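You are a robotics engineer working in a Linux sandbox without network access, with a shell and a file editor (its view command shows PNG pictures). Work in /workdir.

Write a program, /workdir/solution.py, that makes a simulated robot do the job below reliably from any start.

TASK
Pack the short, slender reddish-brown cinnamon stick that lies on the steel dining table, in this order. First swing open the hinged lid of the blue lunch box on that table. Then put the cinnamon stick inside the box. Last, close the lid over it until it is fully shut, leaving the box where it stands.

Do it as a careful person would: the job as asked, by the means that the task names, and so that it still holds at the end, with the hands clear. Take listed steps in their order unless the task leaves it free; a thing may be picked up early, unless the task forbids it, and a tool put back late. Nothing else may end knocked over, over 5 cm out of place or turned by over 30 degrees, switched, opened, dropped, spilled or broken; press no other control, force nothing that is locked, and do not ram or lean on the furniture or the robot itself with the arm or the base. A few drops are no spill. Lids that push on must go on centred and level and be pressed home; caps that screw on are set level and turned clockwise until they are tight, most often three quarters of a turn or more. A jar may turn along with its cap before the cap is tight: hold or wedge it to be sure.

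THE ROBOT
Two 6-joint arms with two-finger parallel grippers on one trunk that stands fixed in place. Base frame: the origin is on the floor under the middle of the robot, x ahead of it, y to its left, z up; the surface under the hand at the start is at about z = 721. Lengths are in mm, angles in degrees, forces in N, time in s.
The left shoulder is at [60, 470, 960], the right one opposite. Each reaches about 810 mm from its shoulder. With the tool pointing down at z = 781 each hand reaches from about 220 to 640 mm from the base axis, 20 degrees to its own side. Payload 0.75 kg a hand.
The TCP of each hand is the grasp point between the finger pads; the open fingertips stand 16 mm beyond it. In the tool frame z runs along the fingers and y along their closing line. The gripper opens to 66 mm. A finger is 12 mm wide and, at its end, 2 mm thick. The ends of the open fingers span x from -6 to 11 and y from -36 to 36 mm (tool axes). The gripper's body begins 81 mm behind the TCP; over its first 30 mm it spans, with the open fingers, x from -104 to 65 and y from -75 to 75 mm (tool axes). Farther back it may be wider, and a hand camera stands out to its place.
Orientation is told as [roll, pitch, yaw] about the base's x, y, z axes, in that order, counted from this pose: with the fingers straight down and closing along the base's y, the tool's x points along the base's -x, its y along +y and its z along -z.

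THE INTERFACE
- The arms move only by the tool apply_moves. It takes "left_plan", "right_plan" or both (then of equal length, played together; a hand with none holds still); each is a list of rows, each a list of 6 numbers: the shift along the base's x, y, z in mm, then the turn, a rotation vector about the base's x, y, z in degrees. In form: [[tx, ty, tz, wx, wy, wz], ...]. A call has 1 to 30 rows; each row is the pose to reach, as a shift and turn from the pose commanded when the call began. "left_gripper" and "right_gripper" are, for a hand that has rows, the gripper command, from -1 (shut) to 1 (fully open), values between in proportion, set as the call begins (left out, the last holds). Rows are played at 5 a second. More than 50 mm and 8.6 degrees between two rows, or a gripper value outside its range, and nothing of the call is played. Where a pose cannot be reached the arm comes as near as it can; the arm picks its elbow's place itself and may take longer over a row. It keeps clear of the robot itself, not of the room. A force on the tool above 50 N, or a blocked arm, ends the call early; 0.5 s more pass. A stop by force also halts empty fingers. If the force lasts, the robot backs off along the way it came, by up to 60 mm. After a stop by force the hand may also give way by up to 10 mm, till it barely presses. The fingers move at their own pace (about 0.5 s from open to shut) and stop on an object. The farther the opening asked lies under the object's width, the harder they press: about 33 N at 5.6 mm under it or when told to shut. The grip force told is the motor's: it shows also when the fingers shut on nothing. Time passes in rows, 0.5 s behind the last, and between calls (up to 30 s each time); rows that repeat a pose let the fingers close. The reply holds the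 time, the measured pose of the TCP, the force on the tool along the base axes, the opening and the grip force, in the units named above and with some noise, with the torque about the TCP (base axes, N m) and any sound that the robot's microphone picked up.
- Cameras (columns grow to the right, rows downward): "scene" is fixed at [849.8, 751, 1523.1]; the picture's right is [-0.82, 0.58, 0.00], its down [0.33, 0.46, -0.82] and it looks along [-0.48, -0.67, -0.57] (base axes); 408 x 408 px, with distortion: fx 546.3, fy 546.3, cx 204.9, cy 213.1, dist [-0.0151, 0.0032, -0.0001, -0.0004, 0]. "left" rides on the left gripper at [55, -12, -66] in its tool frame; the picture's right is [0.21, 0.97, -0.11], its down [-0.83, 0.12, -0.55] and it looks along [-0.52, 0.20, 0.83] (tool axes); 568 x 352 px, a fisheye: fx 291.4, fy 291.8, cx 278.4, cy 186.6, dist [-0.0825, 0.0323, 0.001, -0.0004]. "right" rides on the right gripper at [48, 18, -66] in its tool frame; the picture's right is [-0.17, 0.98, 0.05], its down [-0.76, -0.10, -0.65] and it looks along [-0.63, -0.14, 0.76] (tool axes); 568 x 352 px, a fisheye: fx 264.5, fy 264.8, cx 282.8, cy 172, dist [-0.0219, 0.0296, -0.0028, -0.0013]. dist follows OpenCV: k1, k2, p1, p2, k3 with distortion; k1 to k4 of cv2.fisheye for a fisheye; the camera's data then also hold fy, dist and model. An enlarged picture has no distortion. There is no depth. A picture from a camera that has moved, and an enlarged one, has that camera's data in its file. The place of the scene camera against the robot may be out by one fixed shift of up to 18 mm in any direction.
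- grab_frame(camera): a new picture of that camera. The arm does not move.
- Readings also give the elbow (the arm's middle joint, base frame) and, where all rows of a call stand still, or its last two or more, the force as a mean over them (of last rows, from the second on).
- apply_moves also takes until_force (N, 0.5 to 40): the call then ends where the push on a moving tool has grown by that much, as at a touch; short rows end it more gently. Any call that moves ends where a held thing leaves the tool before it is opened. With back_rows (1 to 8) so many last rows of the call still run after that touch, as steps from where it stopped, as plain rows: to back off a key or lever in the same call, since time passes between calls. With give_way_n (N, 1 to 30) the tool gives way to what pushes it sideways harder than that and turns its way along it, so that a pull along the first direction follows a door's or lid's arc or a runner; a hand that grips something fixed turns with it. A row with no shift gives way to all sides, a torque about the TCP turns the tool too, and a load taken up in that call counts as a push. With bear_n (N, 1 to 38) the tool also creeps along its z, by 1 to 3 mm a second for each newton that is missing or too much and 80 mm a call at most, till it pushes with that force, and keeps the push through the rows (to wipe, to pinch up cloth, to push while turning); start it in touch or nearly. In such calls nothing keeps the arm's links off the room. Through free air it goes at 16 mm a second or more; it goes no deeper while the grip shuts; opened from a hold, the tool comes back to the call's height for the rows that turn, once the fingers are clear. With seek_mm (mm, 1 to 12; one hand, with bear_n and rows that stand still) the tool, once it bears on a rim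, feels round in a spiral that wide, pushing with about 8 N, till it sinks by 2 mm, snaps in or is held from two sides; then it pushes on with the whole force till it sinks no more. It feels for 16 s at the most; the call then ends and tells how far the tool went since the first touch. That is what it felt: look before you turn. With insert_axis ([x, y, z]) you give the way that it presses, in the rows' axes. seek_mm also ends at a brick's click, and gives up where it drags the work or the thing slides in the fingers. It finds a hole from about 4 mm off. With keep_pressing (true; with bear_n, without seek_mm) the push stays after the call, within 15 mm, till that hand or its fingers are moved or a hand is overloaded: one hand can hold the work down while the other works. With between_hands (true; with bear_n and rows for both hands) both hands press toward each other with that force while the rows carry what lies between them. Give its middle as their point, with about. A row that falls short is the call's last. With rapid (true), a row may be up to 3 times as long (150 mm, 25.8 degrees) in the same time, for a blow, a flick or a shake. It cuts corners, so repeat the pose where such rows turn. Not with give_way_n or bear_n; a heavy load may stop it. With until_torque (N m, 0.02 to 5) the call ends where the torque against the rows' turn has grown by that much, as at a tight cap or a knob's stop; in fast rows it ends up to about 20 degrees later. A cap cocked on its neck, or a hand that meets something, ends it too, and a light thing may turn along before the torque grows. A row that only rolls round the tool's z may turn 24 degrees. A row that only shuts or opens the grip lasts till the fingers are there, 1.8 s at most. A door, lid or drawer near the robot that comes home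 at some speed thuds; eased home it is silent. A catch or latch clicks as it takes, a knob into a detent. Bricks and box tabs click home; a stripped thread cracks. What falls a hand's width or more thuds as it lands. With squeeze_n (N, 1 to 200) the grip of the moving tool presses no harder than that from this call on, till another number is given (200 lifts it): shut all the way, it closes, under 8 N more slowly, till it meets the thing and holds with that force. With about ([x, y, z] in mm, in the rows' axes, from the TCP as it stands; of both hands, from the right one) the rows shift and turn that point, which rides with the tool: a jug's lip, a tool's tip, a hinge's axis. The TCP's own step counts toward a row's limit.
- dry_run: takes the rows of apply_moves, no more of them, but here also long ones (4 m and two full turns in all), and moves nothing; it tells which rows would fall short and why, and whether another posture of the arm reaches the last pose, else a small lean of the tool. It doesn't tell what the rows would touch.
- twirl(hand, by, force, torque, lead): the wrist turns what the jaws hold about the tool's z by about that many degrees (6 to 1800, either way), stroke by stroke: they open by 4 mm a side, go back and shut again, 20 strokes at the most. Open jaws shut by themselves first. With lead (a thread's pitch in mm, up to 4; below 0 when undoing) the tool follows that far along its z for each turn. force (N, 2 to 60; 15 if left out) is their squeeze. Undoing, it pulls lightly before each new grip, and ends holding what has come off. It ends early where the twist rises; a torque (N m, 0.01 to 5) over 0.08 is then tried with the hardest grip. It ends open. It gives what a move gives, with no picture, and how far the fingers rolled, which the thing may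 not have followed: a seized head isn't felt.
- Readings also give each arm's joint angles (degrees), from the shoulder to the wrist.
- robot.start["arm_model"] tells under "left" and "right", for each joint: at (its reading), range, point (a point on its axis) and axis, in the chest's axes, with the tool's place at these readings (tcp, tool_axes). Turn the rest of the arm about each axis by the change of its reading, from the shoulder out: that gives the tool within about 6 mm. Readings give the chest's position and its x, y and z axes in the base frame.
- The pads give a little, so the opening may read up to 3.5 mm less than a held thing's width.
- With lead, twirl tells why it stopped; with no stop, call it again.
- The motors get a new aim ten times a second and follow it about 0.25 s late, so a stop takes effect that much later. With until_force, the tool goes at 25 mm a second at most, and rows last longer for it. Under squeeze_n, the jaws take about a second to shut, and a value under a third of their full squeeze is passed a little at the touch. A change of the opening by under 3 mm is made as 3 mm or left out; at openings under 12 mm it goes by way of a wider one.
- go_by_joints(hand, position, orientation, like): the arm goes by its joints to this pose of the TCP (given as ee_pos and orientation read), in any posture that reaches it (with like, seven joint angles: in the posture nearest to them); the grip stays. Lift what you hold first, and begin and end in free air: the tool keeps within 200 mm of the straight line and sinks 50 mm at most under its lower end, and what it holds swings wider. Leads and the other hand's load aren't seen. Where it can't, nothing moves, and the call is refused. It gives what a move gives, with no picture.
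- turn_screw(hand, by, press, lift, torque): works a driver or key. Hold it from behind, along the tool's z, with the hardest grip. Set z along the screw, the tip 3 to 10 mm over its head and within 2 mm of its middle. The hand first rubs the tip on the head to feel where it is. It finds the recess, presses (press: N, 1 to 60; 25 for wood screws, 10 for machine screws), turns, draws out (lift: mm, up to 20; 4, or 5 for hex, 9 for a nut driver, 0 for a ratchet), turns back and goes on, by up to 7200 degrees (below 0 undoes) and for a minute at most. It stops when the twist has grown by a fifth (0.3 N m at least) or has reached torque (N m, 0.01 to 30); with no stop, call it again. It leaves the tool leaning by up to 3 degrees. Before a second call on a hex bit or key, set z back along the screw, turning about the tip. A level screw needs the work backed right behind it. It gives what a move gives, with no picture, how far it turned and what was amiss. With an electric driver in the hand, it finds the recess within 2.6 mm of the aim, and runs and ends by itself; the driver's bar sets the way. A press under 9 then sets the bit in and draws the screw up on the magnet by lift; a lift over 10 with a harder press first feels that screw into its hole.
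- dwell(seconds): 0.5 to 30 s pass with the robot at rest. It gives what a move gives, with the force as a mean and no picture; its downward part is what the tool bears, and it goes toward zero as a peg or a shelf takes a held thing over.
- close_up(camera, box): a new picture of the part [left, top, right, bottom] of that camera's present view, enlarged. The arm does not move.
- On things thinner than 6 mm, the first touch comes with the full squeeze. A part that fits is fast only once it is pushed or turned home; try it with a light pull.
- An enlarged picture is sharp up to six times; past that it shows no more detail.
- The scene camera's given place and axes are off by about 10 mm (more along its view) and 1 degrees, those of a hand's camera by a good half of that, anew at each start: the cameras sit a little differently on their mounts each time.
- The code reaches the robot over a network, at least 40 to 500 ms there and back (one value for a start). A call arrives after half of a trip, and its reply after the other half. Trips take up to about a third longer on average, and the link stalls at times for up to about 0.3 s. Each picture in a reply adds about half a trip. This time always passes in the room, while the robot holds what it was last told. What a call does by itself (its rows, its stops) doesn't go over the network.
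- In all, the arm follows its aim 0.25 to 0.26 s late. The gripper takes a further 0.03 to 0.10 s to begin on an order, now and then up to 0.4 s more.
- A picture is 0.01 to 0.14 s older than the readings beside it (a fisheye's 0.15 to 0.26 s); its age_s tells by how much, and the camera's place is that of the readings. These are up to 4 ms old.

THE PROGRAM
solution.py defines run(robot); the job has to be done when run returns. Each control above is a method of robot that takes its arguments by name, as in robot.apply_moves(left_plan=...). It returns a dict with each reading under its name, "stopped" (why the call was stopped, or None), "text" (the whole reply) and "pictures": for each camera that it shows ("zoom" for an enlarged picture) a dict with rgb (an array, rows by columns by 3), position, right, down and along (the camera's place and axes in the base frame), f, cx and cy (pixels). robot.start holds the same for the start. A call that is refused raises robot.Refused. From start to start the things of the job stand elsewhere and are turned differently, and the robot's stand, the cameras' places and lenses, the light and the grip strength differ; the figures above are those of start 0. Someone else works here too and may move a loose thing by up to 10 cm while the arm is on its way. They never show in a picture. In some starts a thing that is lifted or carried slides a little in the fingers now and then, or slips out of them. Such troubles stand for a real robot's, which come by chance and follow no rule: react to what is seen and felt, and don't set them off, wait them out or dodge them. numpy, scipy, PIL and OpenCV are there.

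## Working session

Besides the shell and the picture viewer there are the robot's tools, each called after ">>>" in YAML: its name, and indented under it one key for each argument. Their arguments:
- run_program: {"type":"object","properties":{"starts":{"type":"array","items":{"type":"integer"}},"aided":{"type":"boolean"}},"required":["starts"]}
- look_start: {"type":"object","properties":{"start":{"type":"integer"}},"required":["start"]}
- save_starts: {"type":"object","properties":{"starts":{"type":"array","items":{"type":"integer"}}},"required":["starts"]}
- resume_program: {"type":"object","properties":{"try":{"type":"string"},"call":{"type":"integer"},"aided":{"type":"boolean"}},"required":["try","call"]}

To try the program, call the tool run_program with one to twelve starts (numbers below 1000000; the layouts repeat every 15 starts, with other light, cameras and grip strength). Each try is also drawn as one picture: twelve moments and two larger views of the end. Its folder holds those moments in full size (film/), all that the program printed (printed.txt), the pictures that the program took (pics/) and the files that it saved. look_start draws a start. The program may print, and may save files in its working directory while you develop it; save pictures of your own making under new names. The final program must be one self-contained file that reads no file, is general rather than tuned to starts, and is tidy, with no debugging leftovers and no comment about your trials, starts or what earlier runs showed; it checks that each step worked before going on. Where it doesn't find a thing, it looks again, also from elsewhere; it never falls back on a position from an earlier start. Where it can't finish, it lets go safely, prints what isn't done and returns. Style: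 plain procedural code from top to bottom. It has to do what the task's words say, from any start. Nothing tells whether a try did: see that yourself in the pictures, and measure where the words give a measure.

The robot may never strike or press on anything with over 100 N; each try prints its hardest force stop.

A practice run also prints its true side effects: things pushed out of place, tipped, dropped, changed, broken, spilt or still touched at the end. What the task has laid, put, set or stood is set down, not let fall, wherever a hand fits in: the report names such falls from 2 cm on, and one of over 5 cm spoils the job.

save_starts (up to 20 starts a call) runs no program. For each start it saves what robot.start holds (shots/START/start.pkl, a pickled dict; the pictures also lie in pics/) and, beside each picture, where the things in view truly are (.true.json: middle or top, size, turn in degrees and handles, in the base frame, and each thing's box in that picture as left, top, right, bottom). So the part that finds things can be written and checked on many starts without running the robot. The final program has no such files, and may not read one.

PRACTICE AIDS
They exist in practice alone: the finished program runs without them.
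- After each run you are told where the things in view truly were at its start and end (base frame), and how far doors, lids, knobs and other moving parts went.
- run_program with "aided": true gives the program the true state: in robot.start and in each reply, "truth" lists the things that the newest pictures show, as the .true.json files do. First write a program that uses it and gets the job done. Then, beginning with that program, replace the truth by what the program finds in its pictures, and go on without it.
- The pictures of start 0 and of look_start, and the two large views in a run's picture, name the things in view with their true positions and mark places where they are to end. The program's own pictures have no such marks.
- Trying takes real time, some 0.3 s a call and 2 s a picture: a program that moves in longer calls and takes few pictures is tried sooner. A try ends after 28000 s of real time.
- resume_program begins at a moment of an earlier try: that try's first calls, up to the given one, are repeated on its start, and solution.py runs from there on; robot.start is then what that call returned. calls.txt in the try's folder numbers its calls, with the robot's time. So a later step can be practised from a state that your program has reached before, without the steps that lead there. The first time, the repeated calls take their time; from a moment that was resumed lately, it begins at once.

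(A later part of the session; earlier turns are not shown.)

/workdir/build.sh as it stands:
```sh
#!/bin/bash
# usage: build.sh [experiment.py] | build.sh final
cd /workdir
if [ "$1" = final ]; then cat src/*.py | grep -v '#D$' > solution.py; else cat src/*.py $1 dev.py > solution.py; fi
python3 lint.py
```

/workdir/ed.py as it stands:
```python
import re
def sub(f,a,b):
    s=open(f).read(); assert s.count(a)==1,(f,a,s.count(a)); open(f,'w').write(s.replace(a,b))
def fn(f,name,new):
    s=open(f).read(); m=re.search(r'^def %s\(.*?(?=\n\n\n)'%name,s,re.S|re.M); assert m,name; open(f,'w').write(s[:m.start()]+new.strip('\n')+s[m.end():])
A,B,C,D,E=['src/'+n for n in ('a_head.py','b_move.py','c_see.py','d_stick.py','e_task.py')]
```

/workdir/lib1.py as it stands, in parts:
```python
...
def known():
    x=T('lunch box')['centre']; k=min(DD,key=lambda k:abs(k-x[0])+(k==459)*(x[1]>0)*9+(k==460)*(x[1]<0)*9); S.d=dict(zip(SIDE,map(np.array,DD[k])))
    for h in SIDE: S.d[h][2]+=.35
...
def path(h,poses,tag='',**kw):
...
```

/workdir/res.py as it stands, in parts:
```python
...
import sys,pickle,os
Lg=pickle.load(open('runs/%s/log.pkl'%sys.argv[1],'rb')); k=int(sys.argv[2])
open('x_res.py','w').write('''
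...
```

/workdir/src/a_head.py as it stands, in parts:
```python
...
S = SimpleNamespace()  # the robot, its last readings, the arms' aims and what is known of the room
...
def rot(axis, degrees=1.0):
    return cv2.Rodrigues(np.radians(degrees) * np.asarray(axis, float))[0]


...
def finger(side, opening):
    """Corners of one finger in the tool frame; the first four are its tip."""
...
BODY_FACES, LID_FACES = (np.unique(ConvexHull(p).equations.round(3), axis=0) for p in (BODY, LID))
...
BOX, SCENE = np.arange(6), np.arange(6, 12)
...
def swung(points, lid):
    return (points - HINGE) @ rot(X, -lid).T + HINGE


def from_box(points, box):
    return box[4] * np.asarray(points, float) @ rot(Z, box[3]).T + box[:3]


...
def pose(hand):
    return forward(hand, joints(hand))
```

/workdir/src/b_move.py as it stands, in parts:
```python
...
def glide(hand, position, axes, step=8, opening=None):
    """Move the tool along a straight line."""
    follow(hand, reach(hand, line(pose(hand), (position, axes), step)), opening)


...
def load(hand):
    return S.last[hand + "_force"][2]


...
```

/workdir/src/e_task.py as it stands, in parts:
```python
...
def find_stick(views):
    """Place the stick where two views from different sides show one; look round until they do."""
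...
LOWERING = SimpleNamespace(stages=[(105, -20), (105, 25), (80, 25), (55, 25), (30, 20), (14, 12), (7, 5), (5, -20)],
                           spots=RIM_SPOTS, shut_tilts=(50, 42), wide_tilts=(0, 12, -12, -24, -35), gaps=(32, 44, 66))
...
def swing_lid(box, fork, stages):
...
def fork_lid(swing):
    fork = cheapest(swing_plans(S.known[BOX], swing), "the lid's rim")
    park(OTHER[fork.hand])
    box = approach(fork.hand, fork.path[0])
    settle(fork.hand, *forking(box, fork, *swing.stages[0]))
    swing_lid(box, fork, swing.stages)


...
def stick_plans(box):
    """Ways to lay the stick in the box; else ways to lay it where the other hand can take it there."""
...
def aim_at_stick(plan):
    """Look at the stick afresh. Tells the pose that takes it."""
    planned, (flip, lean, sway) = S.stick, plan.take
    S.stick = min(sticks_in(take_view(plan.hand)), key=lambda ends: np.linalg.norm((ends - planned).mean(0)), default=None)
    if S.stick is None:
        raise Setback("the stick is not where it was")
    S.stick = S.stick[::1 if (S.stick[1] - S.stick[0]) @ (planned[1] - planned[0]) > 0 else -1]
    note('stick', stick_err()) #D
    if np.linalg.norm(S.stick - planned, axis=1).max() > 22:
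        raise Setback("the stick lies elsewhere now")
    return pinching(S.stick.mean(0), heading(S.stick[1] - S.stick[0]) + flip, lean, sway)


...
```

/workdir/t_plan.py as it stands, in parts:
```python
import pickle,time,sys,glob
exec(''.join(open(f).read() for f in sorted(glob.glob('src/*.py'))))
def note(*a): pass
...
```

```bash
cd /workdir && sed -n 308,380p src/e_task.py; ls -d runs/087* 2>/dev/null || ls | head -50; cat sh.sh; cat t_lw.py
```

```text
    holds = {front: SimpleNamespace(way=inward, down=.1, contact=CLAW, lowest=np.inf),
             rear: SimpleNamespace(way=-inward, down=.3, contact=plan.touch.contact, lowest=0)}

    def bear(twists, forces):
        """Squeeze the box and twist the claw. A hand that is borne upward presses down the harder."""
        paths = {front: reach(front, [prising(box, *claw, twist, 3) for twist in twists]), rear: held * len(twists)}
        play(paths, {hand: [strain(hand, q, (hold.way - hold.down * Z) * force, hold.contact)
                            for q, force in zip(paths[hand], forces)] for hand, hold in holds.items()})
        for hand, hold in holds.items():
            height = pose(hand)[0][2] - forward(hand, paths[hand][-1])[0][2]
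            hold.lowest = min(hold.lowest, height)
            hold.down = min(hold.down + (height - hold.lowest) / 40, .65)

    bear([28] * 4, np.linspace(2, 10, 4))
    for twist, force in zip((25, 22, 18), np.linspace(10, squeeze, 4)[1:]):
        bear([twist + 1.5, twist], [force - 1, force])
    for twist in range(15, -16, -3):
        bear([twist + 1.5, twist], [squeeze] * 2)
    bear([twist] * 6, np.linspace(squeeze, 0, 6))
    glide(front, *prising(box, *claw, twist, -20))
    glide(front, *raised(pose(front), 40))
    glide(rear, *raised(at_wall(box, *stop, 12), 35, 25))


# ---------------------------------------------------------------- swinging the lid

# A swing's stages are the lid's angle and how deep its rim lies in the fork. Spots on the rim are x, y and the
# heading that points inward. Tilts are those of the fingers against the lid, the best first; the gap follows them.
RIM_SPOTS = [(0, -66, 90), (-50, -66, 90), (50, -66, 90), (-92.5, -58.5, 45), (92.5, -58.5, 135),
             (-100, -25, 0), (100, -25, 180)]
PROPPING = SimpleNamespace(stages=[(1, -20), (1, 3), (7, 5), (15, 7), (25, 9), (25, -20)], spots=RIM_SPOTS[:1],
                           shut_tilts=(20, 30, 40, 50), wide_tilts=(-60,), gaps=(66, 66, 66))
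RAISING = SimpleNamespace(stages=[(17, -20), (17, 25), (35, 25), (55, 25), (80, 25), (101, 25), (101, -20)],
                          spots=RIM_SPOTS[3:], shut_tilts=(20, 30, 40), wide_tilts=(0, 12, -12, -24, -35), gaps=(32, 44, 66))
LOWERING = SimpleNamespace(stages=[(105, -20), (105, 25), (80, 25), (55, 25), (30, 20), (14, 12), (7, 5), (5, -20)],
                           spots=RIM_SPOTS, shut_tilts=(50, 42), wide_tilts=(0, 12, -12, -24, -35), gaps=(32, 44, 66))


def from_angle(swing, lid):
    """What is left of a swing from this angle of the lid on."""
    rest = [stage for stage in swing.stages[2:] if (stage[0] - lid) * np.sign(swing.stages[-1][0] - lid) > 3]
    return SimpleNamespace(**vars(swing) | {"stages": [(lid, -20), (lid, 25)] + rest})


def slant_at(fork, lid):
    return np.add(fork.shut, np.subtract(fork.wide, fork.shut) * max(lid - 5, 0) / 100)


def fork_gap(fork, lid):
    return np.interp(slant_at(fork, lid)[1], (-35, 0, 40), fork.gaps)


def forking(box, fork, lid, depth):
    """The pose that has the lid's rim on the lower finger, so far from its tip, and the other finger above the lid."""
    (x, y, inward), (skew, tilt) = fork.spot, slant_at(fork, lid)
    depth += (depth > 20) * max(0, -fork.wide[1]) / 4
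    axes = rot(Z, box[3]) @ rot(X, -lid) @ pointing(inward, tilt, -90 * fork.lower) @ rot(Y, skew)
    return from_box(swung([x, y, 41], lid), box) - axes @ [3.4, fork.lower * fork_gap(fork, lid) / 2, 16 - depth], axes


def swing_plans(box, swing):
    """Ways for a fork to go along with the lid. It may turn on the rim between shut and wide open."""
    lids = np.array([lid for lid, _ in swing.stages[:1] + swing.stages + swing.stages[-1:]])
    plans = []
    for hand, spot, lower, bend in product(SIDE, swing.spots, (1, -1), (1, -1)):
        def best_forks(slants, part):
            forks = []
            for shut, wide in slants:
                fork = SimpleNamespace(hand=hand, spot=spot, lower=lower, shut=shut, wide=wide, gaps=swing.gaps)
                poses = [forking(box, fork, *stage) for stage in swing.stages]
                path = solve(hand, compress([raised(poses[0], 10, 40), *poses, raised(poses[-1], 10, 40)], part), bend)
                if path and all(clearance(hand, q, 66, np.r_[box[:5], lid], None, True) > 5 for q, lid in zip(path, lids[part])):
                    askew = np.abs([shut[0] / 2, wide[0] / 2, shut[1] - swing.shut_tilts[0], wide[1] - swing.wide_tilts[0]])
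runs/087_start151
runs/087_start179
runs/087_start315
runs/087_start321
runs/087_start322
runs/087_start324
runs/087_start326
runs/087_start328
#!/bin/bash
# compact log
sed -E 's/ +/ /g; s/\[ /[/g; s/ \]/]/g; s/\.0\b//g; s/\. / /g; s/\.\]/]/g' runs/$1/log.txt | grep -E "${2:-.}" | grep -vE "${3:-zzzz}"
import glob,re,sys,numpy as np
for run in sorted(glob.glob('runs/[01]*_*')):
    if int(run[5:8])<int(sys.argv[1]): continue
    try: lines=open(run+'/log.txt').read().split('\n')
    except Exception: continue
    T=None; cur=None
    for l in lines:
        m=re.search(r"T \[([^]]*)\] (\S*)",l)
        if m: T=np.array(m.group(1).split(),float); tilt=float(m.group(2) or 0) if re.match(r'^[0-9.]+$',m.group(2)) else 0; cur and cur[2].append(tilt)
        if l.startswith("PLAN the lid's rim {'hand") and T is not None and T[3]>90: cur=[re.sub(r"'\w+': |[ ']",'',l[19:]),T,[0]]
        if cur and l.startswith(('LID','SETBACK')):
            print(run[5:].replace('start',''),cur[0],'%.0f/%.0f'%(np.linalg.norm((T-cur[1])[:2]),T[2]-cur[1][2]),'t%.0f'%max(cur[2]),'' if T[3]<4 else 'LID %.0f'%T[3]); cur=None
```

```bash
cd /workdir && cat src/c_see.py src/d_stick.py; cat dev.py
```

```text
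# ---------------------------------------------------------------- cameras

def camera_axes(picture):
    u, _, vt = np.linalg.svd(np.array([picture["right"], picture["down"], picture["along"]], float).T)
    return u @ vt


def distortion(picture, t):
    k = picture.get("dist", np.zeros(4))
    high = k[2] * t ** 6 + k[3] * t ** 8 if picture.get("model") == "fisheye" else 0
    return 1 + k[0] * t ** 2 + k[1] * t ** 4 + high


def to_pixels(picture, points):
    """Pixels of points given in the camera's axes."""
    r = np.hypot(points[:, 0], points[:, 1]) + 1e-9
    t = np.minimum(np.arctan2(r, points[:, 2]), 1.5)
    if picture.get("model") != "fisheye":
        t = np.tan(t)
    flat = points[:, :2] * (t * distortion(picture, t) / r)[:, None]
    return flat * [picture["f"], picture.get("fy", picture["f"])] + [picture["cx"], picture["cy"]]


def to_rays(picture, pixels):
    flat = (pixels - [picture["cx"], picture["cy"]]) / [picture["f"], picture.get("fy", picture["f"])]
    t = r = np.hypot(*flat.T) + 1e-9
    for _ in range(8):
        t = r / distortion(picture, t)
    if picture.get("model") != "fisheye":
        t = np.arctan(t)
    return np.c_[flat * (np.sin(t) / r)[:, None], np.cos(t)]


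def sample(image, pixels):
    pixels = pixels.astype(np.float32)
    return cv2.remap(image, pixels[..., 0], pixels[..., 1], cv2.INTER_LINEAR, borderMode=cv2.BORDER_REPLICATE)


def make_view(camera, picture):
    """A picture together with its camera's place: in the base frame, or in its hand's frame."""
    view = dict(picture, camera=camera, at=np.array(picture["position"], float), axes=camera_axes(picture),
                smooth=cv2.GaussianBlur(picture["rgb"].astype(np.float32), (0, 0), .8))
    if camera in SIDE:
        position, axes = read_pose(camera)
        view.update(at=axes.T @ (view["at"] - position), axes=axes.T @ view["axes"],
                    joints=read_joints(camera), opening=S.last[camera + "_opening"])
    return view


def take_view(camera):
    return make_view(camera, S.robot.grab_frame(camera=camera)["pictures"][camera])


def zoom_view(view, middle, radius):
    """An enlarged picture of what lies round a point."""
    at, axes = camera_pose(view)
    pixel = to_pixels(view, (middle[None] - at) @ axes)[0]
    size = np.array(view["rgb"].shape[1::-1])
    half = int(np.clip(radius * view["f"] / np.linalg.norm(middle - at), 34, size.min() // 2))
    pixel = np.clip(pixel, half, size - half).astype(int)
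    reply = S.robot.close_up(camera=view["camera"], box=np.r_[pixel - half, pixel + half].tolist())
    return make_view(view["camera"], reply["pictures"]["zoom"])


def mount(view):
    seat = S.seat[view["camera"]]
    return view["at"] + seat[:3], rot(seat[3:]) @ view["axes"]


def camera_pose(view, error=None):
    camera = view["camera"]
    if error is None:
        error = joint_error(camera) if camera in SIDE else S.known[SCENE]
    if camera not in SIDE:
        return view["at"] + error[:3], rot(error[3:]) @ view["axes"]
    position, axes = forward(camera, view["joints"] + error)
    at, turn = mount(view)
    return position + axes @ at, axes @ turn


def seat_camera(views):
    """How a hand's camera truly sits (shift, turn), from the edges of its own dark fingers."""
    view = views[0]
    spots = []
    for side in (1, -1):
        shape = finger(side, view["opening"])
        for a, b, parts in ((4, 0, np.linspace(0, .95, 15)), (0, 1, np.linspace(.2, .8, 8)),
                            (3, 7, np.linspace(.05, 1, 15))):
            spots += [(shape[a] + (shape[b] - shape[a]) * f, shape[b] - shape[a], shape[:8].mean(0)) for f in parts]
    points, along, inside = np.array(spots).transpose(1, 0, 2)

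    def pixels(p, seat):
        return to_pixels(view, (p - view["at"] - seat[:3]) @ rot(seat[3:]) @ view["axes"])

    def outward(seat):
        here = pixels(points, seat)
        normal = unit((pixels(points + along * .01, seat) - here)[:, ::-1] * [1, -1])
        return normal * np.sign(((here - pixels(inside, seat)) * normal).sum(1))[:, None]

    def rise(image, where, step):
        return np.maximum(sample(image, where + step) - sample(image, where - step), 0).max(-1)

    step, grid, best = outward(np.zeros(6))[::2] * 2.5, np.arange(-14, 14.1, .8), -1
    for depth in np.arange(-21, 21.1, 1.5):
        shifts = corners(grid, grid, [depth])
        moved = ((points[::2] - view["at"]) @ view["axes"])[None] - shifts[:, None]
        where = to_pixels(view, moved.reshape(-1, 3)).reshape(len(shifts), -1, 2)
        score = np.mean([np.sqrt(rise(v["smooth"], where, step) / (sample(v["smooth"], where - step).max(-1) + 25))
                         for v in views], 0).clip(0, 1).mean(1)
        if score.max() > best:
            best, seat = score.max(), np.r_[view["axes"] @ shifts[score.argmax()], 0, 0, 0]
    for span in (6, 3):
        normal, steps = outward(seat), np.arange(-span, span + .1, .25)
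        where = pixels(points, seat)[:, None] + normal[:, None] * steps[:, None]
        score = sum(np.sqrt(rise(v["smooth"], where, normal[:, None] * 1.2)) for v in views)
        edge = where[np.arange(len(where)), score.argmax(1)]
        seat = least_squares(lambda s: np.r_[((pixels(points, s) - edge) * normal).sum(1), s[:3] / 8, s[3:] * 3],
                             seat, loss="cauchy").x
    return seat


# ---------------------------------------------------------------- seeing the box

def silhouette(solid):
    """Outline corners of a convex solid in camera axes, and the inward normals of their cone."""
    rays = unit(solid)
    middle = unit(rays.mean(0))
    for _ in range(20):
        if (rays @ middle).min() > .1:
            break
        middle = unit(middle + .15 * rays[(rays @ middle).argmin()])
    across = np.cross(middle, [.3, 1, .1])
    flat = np.c_[rays @ across, rays @ np.cross(middle, across)] / np.maximum(rays @ middle, 1e-3)[:, None]
    order = cv2.convexHull(flat.astype(np.float32) * 1000, returnPoints=False)[:, 0]
    normals = unit(np.cross(rays[order], np.roll(rays[order], -1, 0)))
    return order, normals * np.sign(normals @ rays.mean(0))[:, None]


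def covered(points, solid, margin=0.0):
    return (unit(points) @ silhouette(solid)[1].T).min(1) > -margin


def in_sight(view, points, margin):
    """Which points (camera axes) lie well within the picture and clear of the fingers."""
    size = np.array(view["rgb"].shape[1::-1])
    pixels = to_pixels(view, points)
    seen = ((pixels > 6) & (pixels < size - 7)).all(1) & (points[:, 2] > 0)
    if view.get("model") == "fisheye":
        seen &= np.linalg.norm(pixels - size / 2, axis=1) < .475 * size[0]
    if view["camera"] in SIDE:
        at, axes = mount(view)
        for side in (1, -1):
            seen &= ~covered(points, (finger(side, view["opening"]) - at) @ axes, margin / view["f"])
    return seen


def blue_mask(view):
    red, green, blue = view["smooth"].transpose(2, 0, 1)
    return (blue > 1.3 * red + 6) & (blue > 1.1 * green + 2)


def blue_edge(view, pixels, normals, span):
    """Along each normal: how far off the blue ends, and how plainly."""
    steps = np.arange(-span, span + .01, max(.25, span / 40))
    line = pixels[:, None] + normals[:, None] * steps[:, None]
    deep, inner, outer, far = (sample(view["smooth"], line + normals[:, None] * k) for k in (-3.3, -1.3, 1.3, 3.3))
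    blue_in, blue_out = deep[..., 2] - deep[..., 0], far[..., 2] - far[..., 0]
    contrast = np.linalg.norm(inner - outer, axis=-1)
    score = (np.sqrt(contrast) * np.clip((blue_in - blue_out) / (np.abs(blue_in) + 10), 0, .6)
             * np.clip(blue_in / (deep[..., 2] + 10) * 5, 0, 1))
    near = np.abs(steps - steps[score.argmax(1)][:, None]) <= 2
    return steps[(contrast * near).argmax(1)], score.max(1)


def outline(view, parts, index, margin):
    """Spots on the free outline of one part: weights of the corners, pixels, outward normals."""
    solid = parts[index]
    first, planes = silhouette(solid)
    second, far, rays = np.roll(first, -1), np.linalg.norm(solid, axis=1), unit(solid)
    lengths = np.linalg.norm(rays[second] - rays[first], axis=1) * view["f"]
    starts = np.r_[0, np.cumsum(lengths)]
    spots = np.arange(.1, starts[-1], 4)
    k = np.searchsorted(starts, spots) - 1
    f = (spots - starts[k]) / lengths[k]
    f = f * far[first[k]] / (f * far[first[k]] + (1 - f) * far[second[k]])
    pick = np.eye(len(solid), sum(map(len, parts)), sum(map(len, parts[:index])))
    weights = pick[first[k]] * (1 - f)[:, None] + pick[second[k]] * f[:, None]
    points = weights @ np.concatenate(parts)
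    pixels = to_pixels(view, points)
    normals = unit((to_pixels(view, points + np.cross(planes[k], points) * 1e-3) - pixels)[:, ::-1] * [1, -1])
    normals *= np.sign((normals * (to_pixels(view, points - planes[k] * .1) - pixels)).sum(1))[:, None]
    free = in_sight(view, points, margin)
    for other in parts[:index] + parts[index + 1:]:
        free &= ~covered(points, other, (1 if index > 1 else -.3) / view["f"])
    return weights[free], pixels[free], normals[free]


def parts_in_view(view, box, error=None):
    at, axes = camera_pose(view, error)
    return [(part - at) @ axes for part in box_parts(box)]


def fit_box(view, box, place_doubt, lid_doubt, span):
    """The estimate that the box's outline in a view gives, from a guess that is in doubt by so much."""
    camera = view["camera"]
    prior, spread = np.r_[box, S.known[6:]], S.spread.copy()
    every = np.eye(len(prior))
    spread[5], spread[:, 5] = 0, 0
    spread[BOX, BOX] += np.square([place_doubt, place_doubt, 0, place_doubt / 2, 0, lid_doubt])
    if camera in SIDE:
        passing = PASSING[camera]
        prior[passing], spread[passing], spread[:, passing] = 0, 0, 0
        spread[passing, passing] = np.square(PASSING_SPREAD)
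        used = np.r_[every[BOX], every[LASTING[camera]] + every[passing]]
    else:
        used = np.r_[every[BOX], every[SCENE]]
    known, firmness = prior.copy(), np.linalg.inv(spread)
    for radius in [r for r in (40, 40, 25, 15, 10, 6, 4, 3, 3) if r <= span]:
        state = used @ known
        parts = parts_in_view(view, state[:6], state[6:])
        found = [outline(view, parts, k, 5 + radius / 2) for k in range(2 if radius > 6 else len(parts))]
        weights, pixels, normals = (np.concatenate(column) for column in zip(*found))
        if len(pixels) < 30:
            return None
        offset, score = blue_edge(view, pixels, normals, radius)
        edge = pixels + normals * offset[:, None]

        def misses(s):
            points = weights @ np.concatenate(parts_in_view(view, s[:6], s[6:]))
            return ((to_pixels(view, points) - edge) * normals).sum(1)

        slope = np.array([misses(state + e * 1e-3) + offset for e in np.eye(12)]).T * 1e3 @ used
        for slack in (.5, .25, .2, .2):
            miss = misses(used @ known)
            trust = (score > .8) / (1 + (miss / (radius * slack)) ** 2) / max(1.5, radius / 2) ** 2
            total = firmness + slope.T * trust @ slope
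            known -= np.linalg.solve(total, slope.T @ (trust * miss) + firmness @ (known - prior))
    return SimpleNamespace(known=known, spread=np.linalg.inv(total), match=np.mean((score > .8) & (np.abs(miss) < 1.5)))


def adopt(fits):
    """Take over the first fit that matches well, or else the best. Tells how well it matched: 0 if none did."""
    best = SimpleNamespace(known=S.known, spread=S.spread, match=0)
    for fit in filter(None, fits):
        if fit.match > max(best.match + .1, .5):
            best = fit
        if best.match > .82:
            break
    S.known, S.spread = best.known, best.spread
    return best.match


def likeness(view, mask):
    """A function that tells how well the silhouette of a guess at the box agrees with a mask (0 to 1)."""
    rows, columns = np.mgrid[3:mask.shape[0]:6, 3:mask.shape[1]:6].reshape(2, -1)
    rays = to_rays(view, np.c_[columns, rows])
    seen = in_sight(view, rays, 3)
    rays, blue = rays[seen], mask[rows, columns][seen]

    def score(box):
        body, lid = parts_in_view(view, box)[:2]
        inside = covered(rays, body) | covered(rays, lid)
        return (inside & blue).sum() / max((inside | blue).sum(), 1)

    return score


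def spot_box(view, lid, turn):
    """Guesses at the box from the blue patches of a whole view. It may be turned by so much either way."""
    count, labels, stats, middles = cv2.connectedComponentsWithStats(
        cv2.morphologyEx(blue_mask(view).astype(np.uint8), cv2.MORPH_OPEN, np.ones((3, 3))))
    at, axes = camera_pose(view)
    moves, found = corners(*[(0, -1, 1)] * 3) @ (np.eye(6)[[0, 1, 3]] * [[1], [1], [.5]]), []
    for k in [k for k in range(1, count) if stats[k, cv2.CC_STAT_AREA] > 900]:
        ray = axes @ to_rays(view, middles[k:k + 1])[0]
        x, y, _ = at + ray * (S.known[2] + 35 + lid / 3 - at[2]) / min(ray[2], -.05)
        if not (150 < x < 760 and abs(y) < 500):
            continue
        score = likeness(view, labels == k)
        for yaw in S.known[3] + np.arange(-turn, turn + 1, 30):
            box = np.array([x, y, S.known[2], yaw, S.known[4], lid])
            for step in (24, 24, 12, 12, 6, 3):
                box = max(box + step * moves, key=score)
            if score(box) > .5 and all(box_shift(box, other) > 8 for _, other in found):
                found.append((score(box), box))
    return [box for _, box in sorted(found, key=lambda guess: -guess[0])]


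def box_fits(view, lids, doubt, turn=30):
    """Fits for these lid angles, each with its doubt: where the box is supposed to be, then wherever it shows.

    Its reflection in the table makes the box seem nearer than it is."""
    for lid in lids:
        yield fit_box(view, np.r_[S.known[:5], lid], doubt, lids[lid], 25 if doubt else 40)
    for lid in lids:
        for box, farther in product(spot_box(view, lid, turn), (0, 15, 30)):
            away = np.r_[unit(box[:2] - camera_pose(view)[0][:2]), 0, 0, 0, 0]
            fit = fit_box(view, box + farther * away, 40, lids[lid], 15 if view["camera"] == "scene" else 25)
            if fit and abs(fit.known[3] - S.known[3]) < turn + 25:
                yield fit


def front_evidence(view):
    """Above zero where the long wall in view bears what it is supposed to: the lip and flap, or the hinges."""
    box = S.known[BOX]
    at, axes = camera_pose(view)
    side = np.sign((at - box[:3]) @ rot(Z, box[3]) @ Y)
    if side * unit(at - from_box([0, 66 * side, 42], box)) @ rot(Z, box[3]) @ Y < .3:
        return 0.0
    strengths = []
    for shapes, mirror in (((LIP, FLAP), -side), ((KNUCKLE, KNUCKLE * [-1, 1, 1]), side)):
        parts = [(from_box(shape * [1, mirror, 1], box) - at) @ axes for shape in shapes]
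        _, pixels, normals = (np.concatenate(c) for c in zip(*[outline(view, parts, k, 5) for k in (0, 1)]))
        if len(pixels) < 15:
            return 0.0
        line = sample(view["smooth"], pixels[:, None] + normals[:, None] * np.arange(-3, 4)[:, None]).sum(-1)
        strengths.append(np.log(np.abs(line[:, 2:] - line[:, :-2]).max(1) + 2).mean())
    return side * (strengths[1] - strengths[0])


# ---------------------------------------------------------------- seeing the stick

STICK_RADIUS = 6
SLENDERNESS = 4.75  # length over width


def log_colours(view, points):
    """Logarithms of red, green and blue at a grid of points of the base frame."""
    at, axes = camera_pose(view)
    pixels = to_pixels(view, (points.reshape(-1, 3) - at) @ axes).reshape(len(points), -1, 2)
    return np.log(sample(view["smooth"], pixels) + 12)


def stands_out(view, middle, along):
    """Whether a bar is red-brown, and more so than all that lies round it (than most, where the stick is expected)."""
    share = 65 if S.stick is not None and np.linalg.norm(middle - S.stick.mean(0)) < 25 else 95
    angles = np.linspace(0, 2 * np.pi, 40)[:, None]
    inside = middle + 20 * np.cos(angles) * along
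    around = middle + 42 * np.cos(angles) * along + 22 * np.sin(angles) * np.cross(Z, along)
    inside, around = -np.diff(log_colours(view, np.array([inside, around])))
    redder, yellower = np.median(inside, 0) - np.median(around, 0)
    return (np.median(inside[:, 0]) > max(0, np.percentile(around[:, 0], share)) + .16
            and redder < .7 and .08 * redder < yellower < 1.25 * redder)


def sticks_in(view):
    """The two ends of each short red-brown bar that lies at the table's height."""
    at, axes = camera_pose(view)
    xs, ys = np.mgrid[170:760, -480:480]
    ground = np.dstack([xs, ys, np.full(xs.shape, S.known[2] + STICK_RADIUS)])
    points = (ground.reshape(-1, 3) - at) @ axes
    seen = (in_sight(view, points, 2) & (unit(points) @ axes[2] < -.45)).reshape(xs.shape)
    hidden = cv2.dilate(np.uint8(~seen), np.ones((5, 5))) > 0
    redness = cv2.GaussianBlur(log_colours(view, ground) @ np.float32([1, -.7, -.3]), (0, 0), 1).clip(-.05)
    redness = cv2.morphologyEx(redness, cv2.MORPH_TOPHAT, cv2.getStructuringElement(cv2.MORPH_ELLIPSE, (27, 27)))
    found = []
    for level in (.3, .22, .16, .11, .08):
        count, labels, stats, _ = cv2.connectedComponentsWithStats(np.uint8((redness > level) & seen))
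        for patch in (labels == k for k in range(1, count) if 300 < stats[k, cv2.CC_STAT_AREA] < 1600):
            middle, (spreads, ways) = ground[patch].mean(0), np.linalg.eigh(np.cov(ground[patch].T))
            width, length = np.sqrt(12 * spreads[1:])
            if (42 < length < 76 and 7 < width < 22 and patch.sum() > .8 * length * width
                    and np.percentile(redness[patch], 80) > 1.6 * level and not hidden[patch].any()
                    and stands_out(view, middle, ways[:, 2])
                    and all(np.linalg.norm(middle - ends.mean(0)) > 15 for ends in found)):
                found.append(middle + np.outer([-.5, .5], ways[:, 2] * length))
    return found


def stick_in_box(view):
    """Whether enough brown shows on the box's blue floor."""
    floor = from_box(corners(np.arange(-92, 92), np.arange(-58, 58), [4 + STICK_RADIUS]), S.known)
    at, axes = camera_pose(view)
    points = (floor - at) @ axes
    seen = in_sight(view, points, 3) & covered(points, (from_box(ring(96, 62, 22, 42.5), S.known) - at) @ axes)
    red, green, blue = log_colours(view, floor)[:, 0].T
    return (seen & (red > blue + .1) & (red > green + .1)).sum() > 150




# ================================================================ development harness
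import pickle, traceback, time, sys
np.set_printoptions(suppress=True, linewidth=220)
LOG = []; TRUE = {}
def note(*a):
    with open('log.txt', 'a') as f: print(*[np.round(x, 1) if isinstance(x, np.ndarray) else round(float(x), 2) if isinstance(x, float) else x for x in a], file=f)
def brief(p): return {k: brief(v) if isinstance(v, SimpleNamespace) else np.round(v).tolist() if isinstance(v, (np.ndarray, float)) else v for k, v in vars(p).items() if k not in ('axes', 'path', 'gaps', 'starts', 'contact', 'thrust', 'tip')}
def true_box():
    l, b = TRUE.get('lunch box lid'), TRUE.get('lunch box')
    if not l or not b: return np.zeros(6)
    return np.r_[b['centre'][:2], TRUE.setdefault('z', b['foot_top_z'][0]), b['yaw'], TRUE.setdefault('s', b['size'][0] / 200), l['now']]
def box_err():
    e = S.known[:6] - true_box(); e[3] = (e[3] + 180) % 360 - 180; e[4] *= 100; return e
def stick_err():
    t = TRUE.get('cinnamon quill')
    return S.stick.mean(0) - (t['centre'] if t else 0)
class Spy:
    def __init__(self, robot): self.r = robot; self.start = robot.start; self.Refused = robot.Refused; self.n = 0; self.see('start', {}, robot.start)
    def see(self, name, kw, r):
        LOG.append((name, kw, r, S.known.copy() if hasattr(S, 'known') else None, {k: pickle.dumps(v) for k, v in vars(S).items() if k not in ('robot', 'last')}))
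        for t in r.get('truth', []):
            if 'tilt' in t or 'pivot' in t: TRUE[t['name']] = t
    def __getattr__(self, name):
        def call(**kw):
            r = getattr(self.r, name)(**kw); self.n += 1; self.see(name, kw, r)
            who = [f.name for f in traceback.extract_stack()[:-1] if f.name not in ('play', 'follow', 'run', 'job', '<module>', '<listcomp>')][-2:]
            if 'left_ee_pos' in r:
                keep = S.last; S.last = r; out = []
                for h in SIDE:
                    if h + '_plan' in kw or kw.get('hand') == h:
                        out += [h[0], np.int32(pose(h)[0].round()), 'e', pose(h)[0] - forward(h, S.aim[h] + joint_error(h))[0], 'q', np.int32(read_joints(h).round()), 'd5', (read_joints(h) - S.aim[h])[5], 'F', np.int32(r[h + '_force']), r[h + '_opening'], r[h + '_finger_force'] if r[h + '_finger_force'] > 1 else '']
                S.last = keep
                extra = [x[:200] for x in r['text'].split('\n') if any(w in x.lower() for w in ('sound', 'heard', 'click', 'short', 'reach', 'thud'))]
                note('#%d' % self.n, '/'.join(who), *out, r['stopped'] or '', 'T', true_box()[[0, 1, 3, 5]], TRUE.get('lunch box', {}).get('tilt', ''), TRUE.get('cinnamon quill', {}).get('centre', '') if 'stick' in str(traceback.extract_stack()) else '', *extra)
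            return r
        return call
job = globals().get('experiment') or run
def run(robot):
    t = time.process_time()
    try: job(Spy(robot))
    except Exception: note(traceback.format_exc()); print(traceback.format_exc()[-150:])
    finally: note('cpu', time.process_time() - t); pickle.dump(LOG, open('log.pkl', 'wb'))
```

```bash
cd /workdir && ./sh.sh 087_start324 | awk '/PLAN the lid.s rim \{.hand/{p=1} p{print} /^LID|SETBACK/{p=0}' | cut -c1-210 | tail -42
```

```text
check right True 0.87 [-6.1 3 -1.5 0.3 -0.3 0.2] [0.3 0.1 -0.5 -0.3 0.9 2]
#536 settle/glide r [322 -131 858] e [-0.8 -1.1 0.3] q [78 37 106 -72 78 155] d5 0.51 F [-1 0 4] 65.8 T [496 -85 155 105] 0 
#537 fork_lid/swing_lid r [361 -145 841] e [-1.9 -1.8 -2.3] q [72 40 106 -77 75 156] d5 -0.43 F [-5 -9 6] 65.8 T [496 -85 155 105] 0 
#538 fork_lid/swing_lid r [383 -109 853] e [0.5 2.7 -0.2] q [71 41 100 -82 73 128] d5 0.45 F [-5 -11 7] 51 T [506 -79 153 94.5] 0 
#539 fork_lid/swing_lid r [406 -79 844] e [0.2 -2.4 -2.7] q [68 43 94 -81 65 96] d5 -0.14 F [-6 -13 5] 58 T [507 -79 153 68.4] 0 
#540 fork_lid/swing_lid r [422 -46 824] e [-0.6 0.4 -0.5] q [66 46 83 -68 57 59] d5 -0.5 F [-8 -15 4] 65 T [504 -79 154 26.8] 0 
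#541 fork_lid/swing_lid r [426 -32 803] e [-0.6 -0.7 -1.7] q [64 51 72 -53 59 33] d5 0.05 F [-9 -17 4] 65 T [499 -77 155 11.5] 0 
#542 fork_lid/swing_lid r [425 -26 797] e [-0.5 -0.1 -0.5] q [63 53 66 -47 62 22] d5 0.34 F [-9 -19 3] 65 T [495 -74 155 8] 0 
#543 fork_lid/swing_lid r [412 -20 809] e [0.8 -0 -4.4] q [65 53 64 -44 66 19] d5 -0.16 F [0 0 -8] 65 T [483 -67 155 17.7] 0 
#544 swing_lid/glide r [388 -9 848] e [0.4 2 -1] q [67 49 63 -42 71 17] d5 -0.72 F [3 6 -8] 65 T [461 -35 160 37.7] 5 
#545 park/travel r [391 -265 1036] e [1.4 5.1 14.6] q [38 6 89 -12 86 23] d5 1.36 F [10 8 2] 65 T [495 -44 179 105] 0 
#546 park/travel r [330 -340 1064] e [-0.2 0.2 4.4] q [26 -12 102 0 88 24] d5 0.64 F [11 6 3] 65 T [495 -44 179 105] 0 
#547 gaze/travel l [391 218 1008] e [-0.6 -0.8 -4.8] q [26 8 93 27 74 70] d5 0.62 F [-14 8 -3] 66.1 T [495 -44 179 105] 0 
#548 gaze/travel l [465 118 948] e [0 0.8 -4.1] q [26 28 83 52 60 113] d5 1.56 F [-15 9 0] 66.1 T [495 -44 179 105] 0 
#549 gaze/travel l [536 66 866] e [-1.8 0.3 -3.8] q [27 46 75 76 46 153] d5 1.42 F [-17 10 3] 66.1 T [495 -44 179 105] 0 
check left True 0.87 [-6.1 -1.4 -1.3 -0.4 -0.3 0.3] [0.8 -0.3 0.1 -3.4 1.5 -3.8]
#551 gaze/travel l [498 87 882] e [0.8 1.8 -5.1] q [25 40 82 74 53 88] d5 1.73 F [18 -10 -8] 66.1 T [495 -44 179 105] 0 
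#552 gaze/travel l [456 109 912] e [1.3 0.3 5] q [24 32 92 74 59 21] d5 1.14 F [16 -8 -6] 66.1 T [495 -44 179 105] 0 
#553 gaze/travel l [437 119 913] e [-0.6 1.3 -1.6] q [24 29 97 75 58 -6] d5 -0.12 F [16 -8 -7] 66.1 T [495 -44 179 105] 0 
check left True 0.81 [-5.5 0.5 -1.5 -0.5 -0.3 -0.2] [0.8 -0.1 0.2 -3.4 1.4 -3.6]
LID 104.84 105
PLAN the lid's rim {'hand': 'right', 'spot': (92.5, -58.5, 135), 'lower': 1, 'shut': (-20, 50), 'wide': (0, 0), 'cost': 7}
#555 park/travel l [345 283 1039] e [3.4 -1.5 10.5] q [24 -3 99 18 84 22] d5 -1.16 F [14 -6 2] 66.1 T [495 -44 179 105] 0 
#556 park/travel l [330 340 1060] e [-0.3 -0 0.5] q [25 -11 102 3 87 29] d5 -0.08 F [13 -5 2] 66.1 T [495 -44 179 105] 0 
#557 approach/travel r [377 -239 964] e [-1 -2.2 -4.8] q [53 -2 122 -51 49 96] d5 0.34 F [1 1 6] 65 T [495 -44 179 105] 0 
#558 approach/travel r [342 -176 938] e [-0.1 -2.9 -0.7] q [61 0 128 -66 36 118] d5 -0.25 F [0 1 5] 65 T [495 -44 179 105] 0 
check right True 0.94 [-6.5 -0.5 -1.8 0 -0.2 -0.1] [0.3 0.3 -0.4 0.1 1.2 2.1]
#560 settle/glide r [372 -167 901] e [0.9 1.5 -0.2] q [57 8 126 -77 30 127] d5 0.26 F [-7 -9 3] 65 T [495 -44 179 105] 0 
#561 fork_lid/swing_lid r [402 -162 869] e [-0.8 -0.3 -1.2] q [54 16 123 -86 27 134] d5 -0.05 F [-8 -8 3] 65 T [495 -44 179 105] 0 
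#562 fork_lid/swing_lid r [408 -112 876] e [0.1 -1.4 -2.3] q [59 23 110 -74 37 108] d5 0.55 F [-4 -13 3] 51 T [504 -32 176 97.5] 0 
#563 fork_lid/swing_lid r [413 -61 863] e [-0.4 0.6 -0.9] q [63 33 95 -66 44 83] d5 -0.22 F [-6 -14 2] 58 T [504 -31 176 70.6] 0 
#564 fork_lid/swing_lid r [416 -25 832] e [0.4 -1.7 -1.5] q [65 43 81 -58 50 61] d5 0.24 F [-7 -16 2] 65 T [504 -34 178 31.2] 0 
#565 fork_lid/swing_lid r [411 -6 808] e [-1 1.2 -1.5] q [66 50 71 -52 56 46] d5 -0.47 F [-7 -19 3] 65 T [501 -32 178 14.3] 0 
#566 fork_lid/swing_lid r [409 -3 800] e [0.1 -1 -0.2] q [66 53 67 -50 59 41] d5 -0.12 F [-8 -19 3] 65 T [501 -33 179 8] 0 
#567 fork_lid/swing_lid r [392 2 810] e [-0.4 -0.8 -4.2] q [68 52 67 -49 62 40] d5 0.41 F [7 13 -7] 65 T [501 -34 179 2.6] 0 
#568 swing_lid/glide r [365 8 851] e [0.2 0.8 1.6] q [71 47 67 -47 67 39] d5 -0.56 F [8 19 -6] 65 T [501 -34 179 2.6] 0 
#569 park/travel r [397 -251 1023] e [3.9 5.7 9.8] q [40 8 89 -15 83 29] d5 0.81 F [11 11 2] 65 T [501 -34 179 2.6] 0 
#570 park/travel r [329 -341 1064] e [-0.7 -0.8 4.4] q [25 -12 103 0 88 24] d5 0.59 F [11 6 4] 65 T [501 -34 179 2.6] 0 
#571 gaze/travel l [496 120 879] e [-5.8 2.7 -9.5] q [21 55 52 57 88 3] d5 -0.88 F [-24 9 3] 66.1 T [501 -34 179 2.6] 0 
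#572 gaze/travel l [509 108 870] e [0.3 -1 0.2] q [21 61 45 61 88 2] d5 -0.18 F [-29 10 3] 66.1 T [501 -34 179 2.6] 0 
check left True 0.98 [-5 2 -1.8 0.1 -0.2 -0.1] [0.7 -0.2 0.2 -3.4 1.3 -3.6]
LID 2.5 2.6
```

```bash
cd /workdir && python3 t_lw.py 51
```

```text
051_154 {right,(92.5,-58.5,135),1,(0,50),(20,0),5.0} 1/0 t0 
051_156 {left,(-100,-25,0),-1,(0,50),(20,0),5.0} 1/-1 t0 
051_157 {left,(-100,-25,0),-1,(0,50),(0,0),1.0} 1/0 t0 
051_160 {left,(-100,-25,0),-1,(-20,50),(0,0),9.0} 4/-2 t0 
051_162 {left,(-100,-25,0),-1,(-20,50),(0,0),9.0} 1/-1 t0 
051_163 {left,(-92.5,-58.5,45),-1,(0,50),(0,0),3.0} 2/-2 t0 
051_164 {right,(92.5,-58.5,135),-1,(0,50),(0,0),2.0} 1/1 t0 
052_109 {right,(92.5,-58.5,135),1,(0,50),(0,0),7.0} 2/1 t0 
052_169 {right,(100,-25,180),1,(0,50),(0,0),8.0} 0/1 t0 
052_171 {right,(92.5,-58.5,135),1,(20,50),(0,0),5.0} 3/1 t0 
052_172 {left,(-50,-66,90),-1,(0,50),(-20,0),6.0} 1/-1 t0 
052_173 {right,(50,-66,90),1,(0,50),(-20,0),5.0} 1/1 t0 
052_174 {right,(92.5,-58.5,135),-1,(0,50),(0,0),1.0} 0/0 t0 
052_178 {left,(-92.5,-58.5,45),-1,(0,50),(0,0),6.0} 3/-1 t0 
052_179 {right,(50,-66,90),-1,(0,50),(0,0),4.0} 0/0 t0 
055_315 {left,(-92.5,-58.5,45),1,(20,50),(0,0),7.0} 0/0 t0 
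055_317 {left,(-92.5,-58.5,45),-1,(0,50),(20,0),5.0} 0/0 t0 
055_325 {left,(-100,-25,0),-1,(-20,50),(0,0),10.0} 30/-9 t1 LID 105
055_325 {left,(-92.5,-58.5,45),-1,(-20,50),(0,0),10.0} 3/-2 t0 
055_327 {left,(-100,-25,0),-1,(-20,50),(0,0),8.0} 5/-1 t0 
077_315 {left,(-92.5,-58.5,45),1,(20,50),(0,0),6.0} 0/0 t0 
077_318 {left,(-100,-25,0),-1,(-40,50),(20,0),21.0} 8/-4 t0 
077_319 {right,(100,-25,180),1,(0,50),(0,-12),8.0} 1/1 t0 
077_323 {right,(0,-66,90),1,(0,50),(-20,0),5.0} 1/0 t0 
077_326 {left,(-100,-25,0),1,(0,50),(-40,0),11.0} 1/-1 t0 
077_326 {left,(-100,-25,0),1,(0,50),(-40,0),13.0} 1/0 t0 
087_151 {right,(92.5,-58.5,135),-1,(20,50),(0,0),5.0} 1/0 t0 
087_179 {right,(50,-66,90),1,(0,50),(0,0),5.0} 0/0 t0 
087_315 {left,(-92.5,-58.5,45),-1,(-20,50),(0,0),7.0} 0/0 t0 
087_321 {right,(92.5,-58.5,135),1,(0,50),(0,0),4.0} 6/0 t0 
087_322 {left,(-100,-25,0),-1,(0,50),(0,0),4.0} 1/-1 t0 
087_324 {right,(92.5,-58.5,135),-1,(0,50),(0,0),1.0} 68/-22 t0 
087_324 {right,(92.5,-58.5,135),-1,(20,50),(0,0),9.0} 38/-1 t0 
087_324 {right,(100,-25,180),1,(0,50),(20,0),8.0} 41/24 t5 LID 105
087_324 {right,(92.5,-58.5,135),1,(-20,50),(0,0),7.0} 12/0 t0 
087_326 {right,(-100,-25,0),-1,(0,50),(20,-12),14.0} 1/0 t0 
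087_326 {left,(-92.5,-58.5,45),-1,(-40,50),(0,0),10.0} 1/0 t0 
087_328 {left,(-92.5,-58.5,45),-1,(0,50),(0,0),6.0} 3/-1 t0 
087_328 {left,(-100,-25,0),-1,(0,50),(20,-12),26.0} 4/0 t0 
```

```bash
cd /workdir && cp -r src /tmp/src_bak6 && python3 - <<'EOF'
import sys; sys.path.insert(0,'/workdir')
from ed import *
sub(E,'''    if S.stick is None:
        find_stick([])
    plans = stick_plans(S.known[BOX])
    if not plans:
        fork_lid(LOWERING)
''','''    plans = S.stick is not None and stick_plans(S.known[BOX])
    if not plans:
        find_stick([])
        plans = stick_plans(S.known[BOX])
    if not plans:
        fork_lid(LOWERING)
''')
EOF
cat > t_jam.py <<'EOF'
"""For each lowering: the true depth of the rim in the fork and the upper finger's gap to the lid."""
import sys,glob,pickle,re,numpy as np
src=''.join(open(f).read() for f in sorted(glob.glob('src/*.py')))
exec(src); note=lambda *a:None
for run in sys.argv[1:]:
    L=pickle.load(open('runs/%s/log.pkl'%run,'rb')); lines=open('runs/%s/log.txt'%run).read().split('\n')
    cur=None
    for l in lines:
        if l.startswith("PLAN the lid's rim {'hand"): cur=eval(l[19:]); base=None; out=[]
        m=re.match(r"#(\d+) fork_lid/swing_lid.*T \[([^]]*)\]",l)
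        m0=re.match(r"#(\d+) settle/glide.*T \[([^]]*)\]",l)
        if cur and m0 and not out: base=L[int(m0.group(1))][3][:6].copy(); T0=np.array(m0.group(2).split(),float)
        if cur and m:
            n=int(m.group(1)); T=np.array(m.group(2).split(),float)
            S.last=L[n][2]; S.known=L[n][3]
            box=base.copy(); box[[0,1,3]]+=(T-T0)[:3]; box[5]=T[3]
            h=cur['hand']; p,a=pose(h); op=S.last[h+'_opening']
            rim=(from_box(swung([*cur['spot'][:2],41],box[5]),box)-p)@a
            def lidgap(side):
                f=finger(side,op); pts=np.linspace(f[:-4],f[4:],30).reshape(-1,3)@a.T+p
                local=(pts-box[:3])@rot(Z,box[3])/box[4]
                return ((swung(local,-box[5])@LID_FACES[:,:3].T+LID_FACES[:,3]).max(1)*box[4]).min()
            out.append('%3.0f:d%2.0f l%3.0f u%3.0f m%2.0f'%(T[3],16-rim[2],lidgap(cur['lower']),lidgap(-cur['lower']),np.linalg.norm((T-T0)[:2])))
        if cur and l.startswith(('LID','SETBACK')):
            if out: print(run.replace('start',''),'s%.2f'%base[4],'|'.join(out))
            cur=None
EOF
python3 t_jam.py 087_start324 055_start325 087_start321 077_start318 087_start151 087_start179 087_start315 087_start322 055_start327
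```

```text
087_324 s1.00 105:d25 l 10 u 26 m 0|100:d26 l 16 u -1 m18| 95:d37 l  7 u -0 m48| 86:d58 l  8 u -5 m65|  3:d-13 l 15 u 30 m68|  3:d-1 l 17 u 23 m68|  3:d-20 l 32 u 38 m68
087_324 s1.00  74:d26 l 16 u 19 m 0| 88:d26 l 16 u -0 m 0|105:d23 l  8 u  6 m 0|105:d-21 l 29 u 33 m 0
087_324 s1.00 105:d25 l  9 u 26 m 0| 99:d27 l 16 u -2 m16| 73:d34 l 16 u -1 m18| 33:d20 l -1 u 12 m14| 16:d11 l -2 u  9 m13| 10:d11 l -2 u  7 m14| 15:d11 l -1 u 12 m23
087_324 s1.00 105:d25 l  8 u 27 m 0| 94:d23 l 10 u  1 m12| 68:d26 l  7 u  3 m13| 27:d10 l -3 u 19 m10| 12:d 9 l -3 u 13 m 9|  8:d 9 l -3 u 10 m11| 18:d11 l -2 u  5 m22
087_324 s1.00 105:d25 l  9 u 26 m 0| 98:d26 l 16 u -1 m15| 71:d31 l 16 u -0 m16| 31:d16 l -2 u 14 m13| 14:d 9 l -2 u  9 m13|  8:d 4 l -2 u 10 m13|  3:d-23 l 13 u 27 m12
055_325 s1.11 105:d24 l  5 u 27 m 0| 88:d28 l 10 u -1 m 0| 53:d23 l  2 u  9 m 0| 31:d20 l  2 u  6 m 1| 14:d12 l  3 u  3 m 3|  9:d11 l  3 u  1 m 3| 14:d10 l  3 u  1 m14
055_325 s1.11 105:d25 l  5 u 26 m 0| 87:d33 l 16 u -2 m 0| 54:d20 l  1 u 12 m 0| 28:d18 l  2 u  7 m 1| 14:d11 l  2 u  6 m 1|  3:d-4 l -1 u 15 m 3|  3:d-21 l 14 u 24 m 3
087_321 s0.96 105:d24 l  6 u 30 m 0| 97:d32 l 19 u -2 m 9| 72:d33 l 18 u -2 m10| 34:d18 l  2 u 15 m 9| 16:d10 l  2 u 11 m 6|  9:d 5 l  1 u 12 m 6|  3:d-21 l 16 u 26 m 6
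077_318 s0.96 105:d25 l 10 u 27 m 0| 90:d29 l 14 u -2 m 0| 55:d24 l  1 u 13 m 0| 29:d21 l  1 u 11 m 1| 14:d15 l  0 u  9 m 2|  7:d11 l -0 u  9 m 3|  2:d-10 l  5 u 18 m 8
087_151 s0.99 105:d25 l 10 u 26 m 0| 88:d29 l 17 u  1 m 0| 53:d23 l -1 u 16 m 0| 26:d17 l -2 u 13 m 0| 12:d 9 l -2 u 11 m 0|  5:d 3 l -2 u 13 m 1|  3:d-20 l 11 u 26 m 1
087_179 s1.02 105:d25 l 11 u 24 m 0| 88:d29 l 20 u -0 m 0| 54:d25 l  0 u 14 m 0| 30:d21 l  1 u 10 m 0| 14:d13 l  1 u  7 m 0|  8:d 8 l  2 u  8 m 0|  3:d-23 l 13 u 31 m 0
087_315 s0.99 105:d25 l  8 u 27 m 0| 88:d30 l 17 u -0 m 0| 53:d22 l -2 u 16 m 0| 26:d16 l -2 u 14 m 0| 12:d10 l -2 u 11 m 0|  3:d-1 l -4 u 15 m 0|  3:d-20 l 12 u 25 m 0
087_322 s1.06 105:d25 l 11 u 23 m 0| 88:d28 l 12 u -1 m 0| 53:d24 l  0 u 12 m 0| 28:d18 l  1 u 11 m 0| 14:d11 l  0 u  8 m 1|  7:d 4 l  0 u 10 m 0|  3:d-23 l 12 u 33 m 1
055_327 s1.08 105:d25 l  9 u 24 m 0| 86:d28 l 10 u -0 m 0| 54:d24 l  1 u 10 m 0| 30:d18 l  3 u  7 m 1| 14:d11 l  4 u  5 m 2| 11:d 9 l  4 u  3 m 3|  3:d-21 l 15 u 22 m 5
```

```bash
cd /workdir && grep -n "plans = S.stick" src/e_task.py; ./build.sh final; awk 'length>120{print FILENAME":"FNR": "length": "$0}' src/*.py | grep -v '#D$'; cat res.py ed.py lint.py
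```

```text
653:    plans = S.stick is not None and stick_plans(S.known[BOX])
src/e_task.py:11: 122:     for turn, steeper, roll, farther in product(range(-180, 180, 20), (-15, 0, 15), range(0, 360, 45), (-30, 0, 80, 200)):
src/e_task.py:192: 122:         touches.append(SimpleNamespace(tip=np.array([-x[k] / 2, depths[k], 51]), axes=axes, contact=edges[k], slope=slope,
src/e_task.py:341: 125:                           spots=RIM_SPOTS[3:], shut_tilts=(20, 30, 40), wide_tilts=(0, 12, -12, -24, -35), gaps=(32, 44, 66))
src/e_task.py:379: 129:                 if path and all(clearance(hand, q, 66, np.r_[box[:5], lid], None, True) > 5 for q, lid in zip(path, lids[part])):
src/e_task.py:380: 124:                     askew = np.abs([shut[0] / 2, wide[0] / 2, shut[1] - swing.shut_tilts[0], wide[1] - swing.wide_tilts[0]])
src/e_task.py:478: 125:             cost = np.linalg.norm(spot - spots[0]) / 10 + abs(slope) / 2 + abs(sway) / 3 + np.abs(path[0] - start).max() / 30
src/e_task.py:530: 123:     S.stick = min(sticks_in(take_view(plan.hand)), key=lambda ends: np.linalg.norm((ends - planned).mean(0)), default=None)
# usage: res.py RUN CALL 'body'  -> builds solution.py that resumes with the state logged at that call
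import sys,pickle,os
Lg=pickle.load(open('runs/%s/log.pkl'%sys.argv[1],'rb')); k=int(sys.argv[2])
open('x_res.py','w').write('''
def experiment(robot):
    begin(robot)
    for k, v in %r.items(): setattr(S, k, pickle.loads(v))
    S.last = pickle.loads(%r)
    for h in SIDE: come_to_rest(h, S.lead[h])
    def show(t, h='left'): print(t, '%%.1f/%%.1f' %% (S.last[h+'_opening'], S.last[h+'_finger_force']), end=' | ')
    %s
'''%(Lg[k][4],pickle.dumps({a:b for a,b in next(e[2] for e in Lg[k::-1] if 'left_ee_pos' in e[2]).items() if a not in('pictures','truth')}),sys.argv[3]))
os.system('./build.sh x_res.py')
import re
def sub(f,a,b):
    s=open(f).read(); assert s.count(a)==1,(f,a,s.count(a)); open(f,'w').write(s.replace(a,b))
def fn(f,name,new):
    s=open(f).read(); m=re.search(r'^def %s\(.*?(?=\n\n\n)'%name,s,re.S|re.M); assert m,name; open(f,'w').write(s[:m.start()]+new.strip('\n')+s[m.end():])
A,B,C,D,E=['src/'+n for n in ('a_head.py','b_move.py','c_see.py','d_stick.py','e_task.py')]
import ast,inspect,builtins,symtable
src=open('solution.py').read(); g={}; exec(src,g); tree=ast.parse(src)
def walk(t):
    for s in t.get_symbols():
        if s.is_global() and s.is_referenced() and s.get_name() not in g and not hasattr(builtins,s.get_name()): print('UNDEFINED',s.get_name(),t.get_name())
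    for c in t.get_children(): walk(c)
walk(symtable.symtable(src,'s','exec'))
names=[n.id for n in ast.walk(tree) if isinstance(n,ast.Name) and isinstance(n.ctx,ast.Load)]
for k in g:
    if k not in names and k not in ('run','__builtins__','__doc__','sys'): print('UNUSED',k)
for n in ast.walk(tree):
    if isinstance(n,ast.Call) and isinstance(n.func,ast.Name) and inspect.isfunction(g.get(n.func.id)) and not any(isinstance(a,ast.Starred) for a in n.args) and all(k.arg for k in n.keywords):
        try: inspect.signature(g[n.func.id]).bind(*n.args,**{k.arg:0 for k in n.keywords})
        except TypeError as e: print('BAD CALL',n.lineno,n.func.id,e)
```

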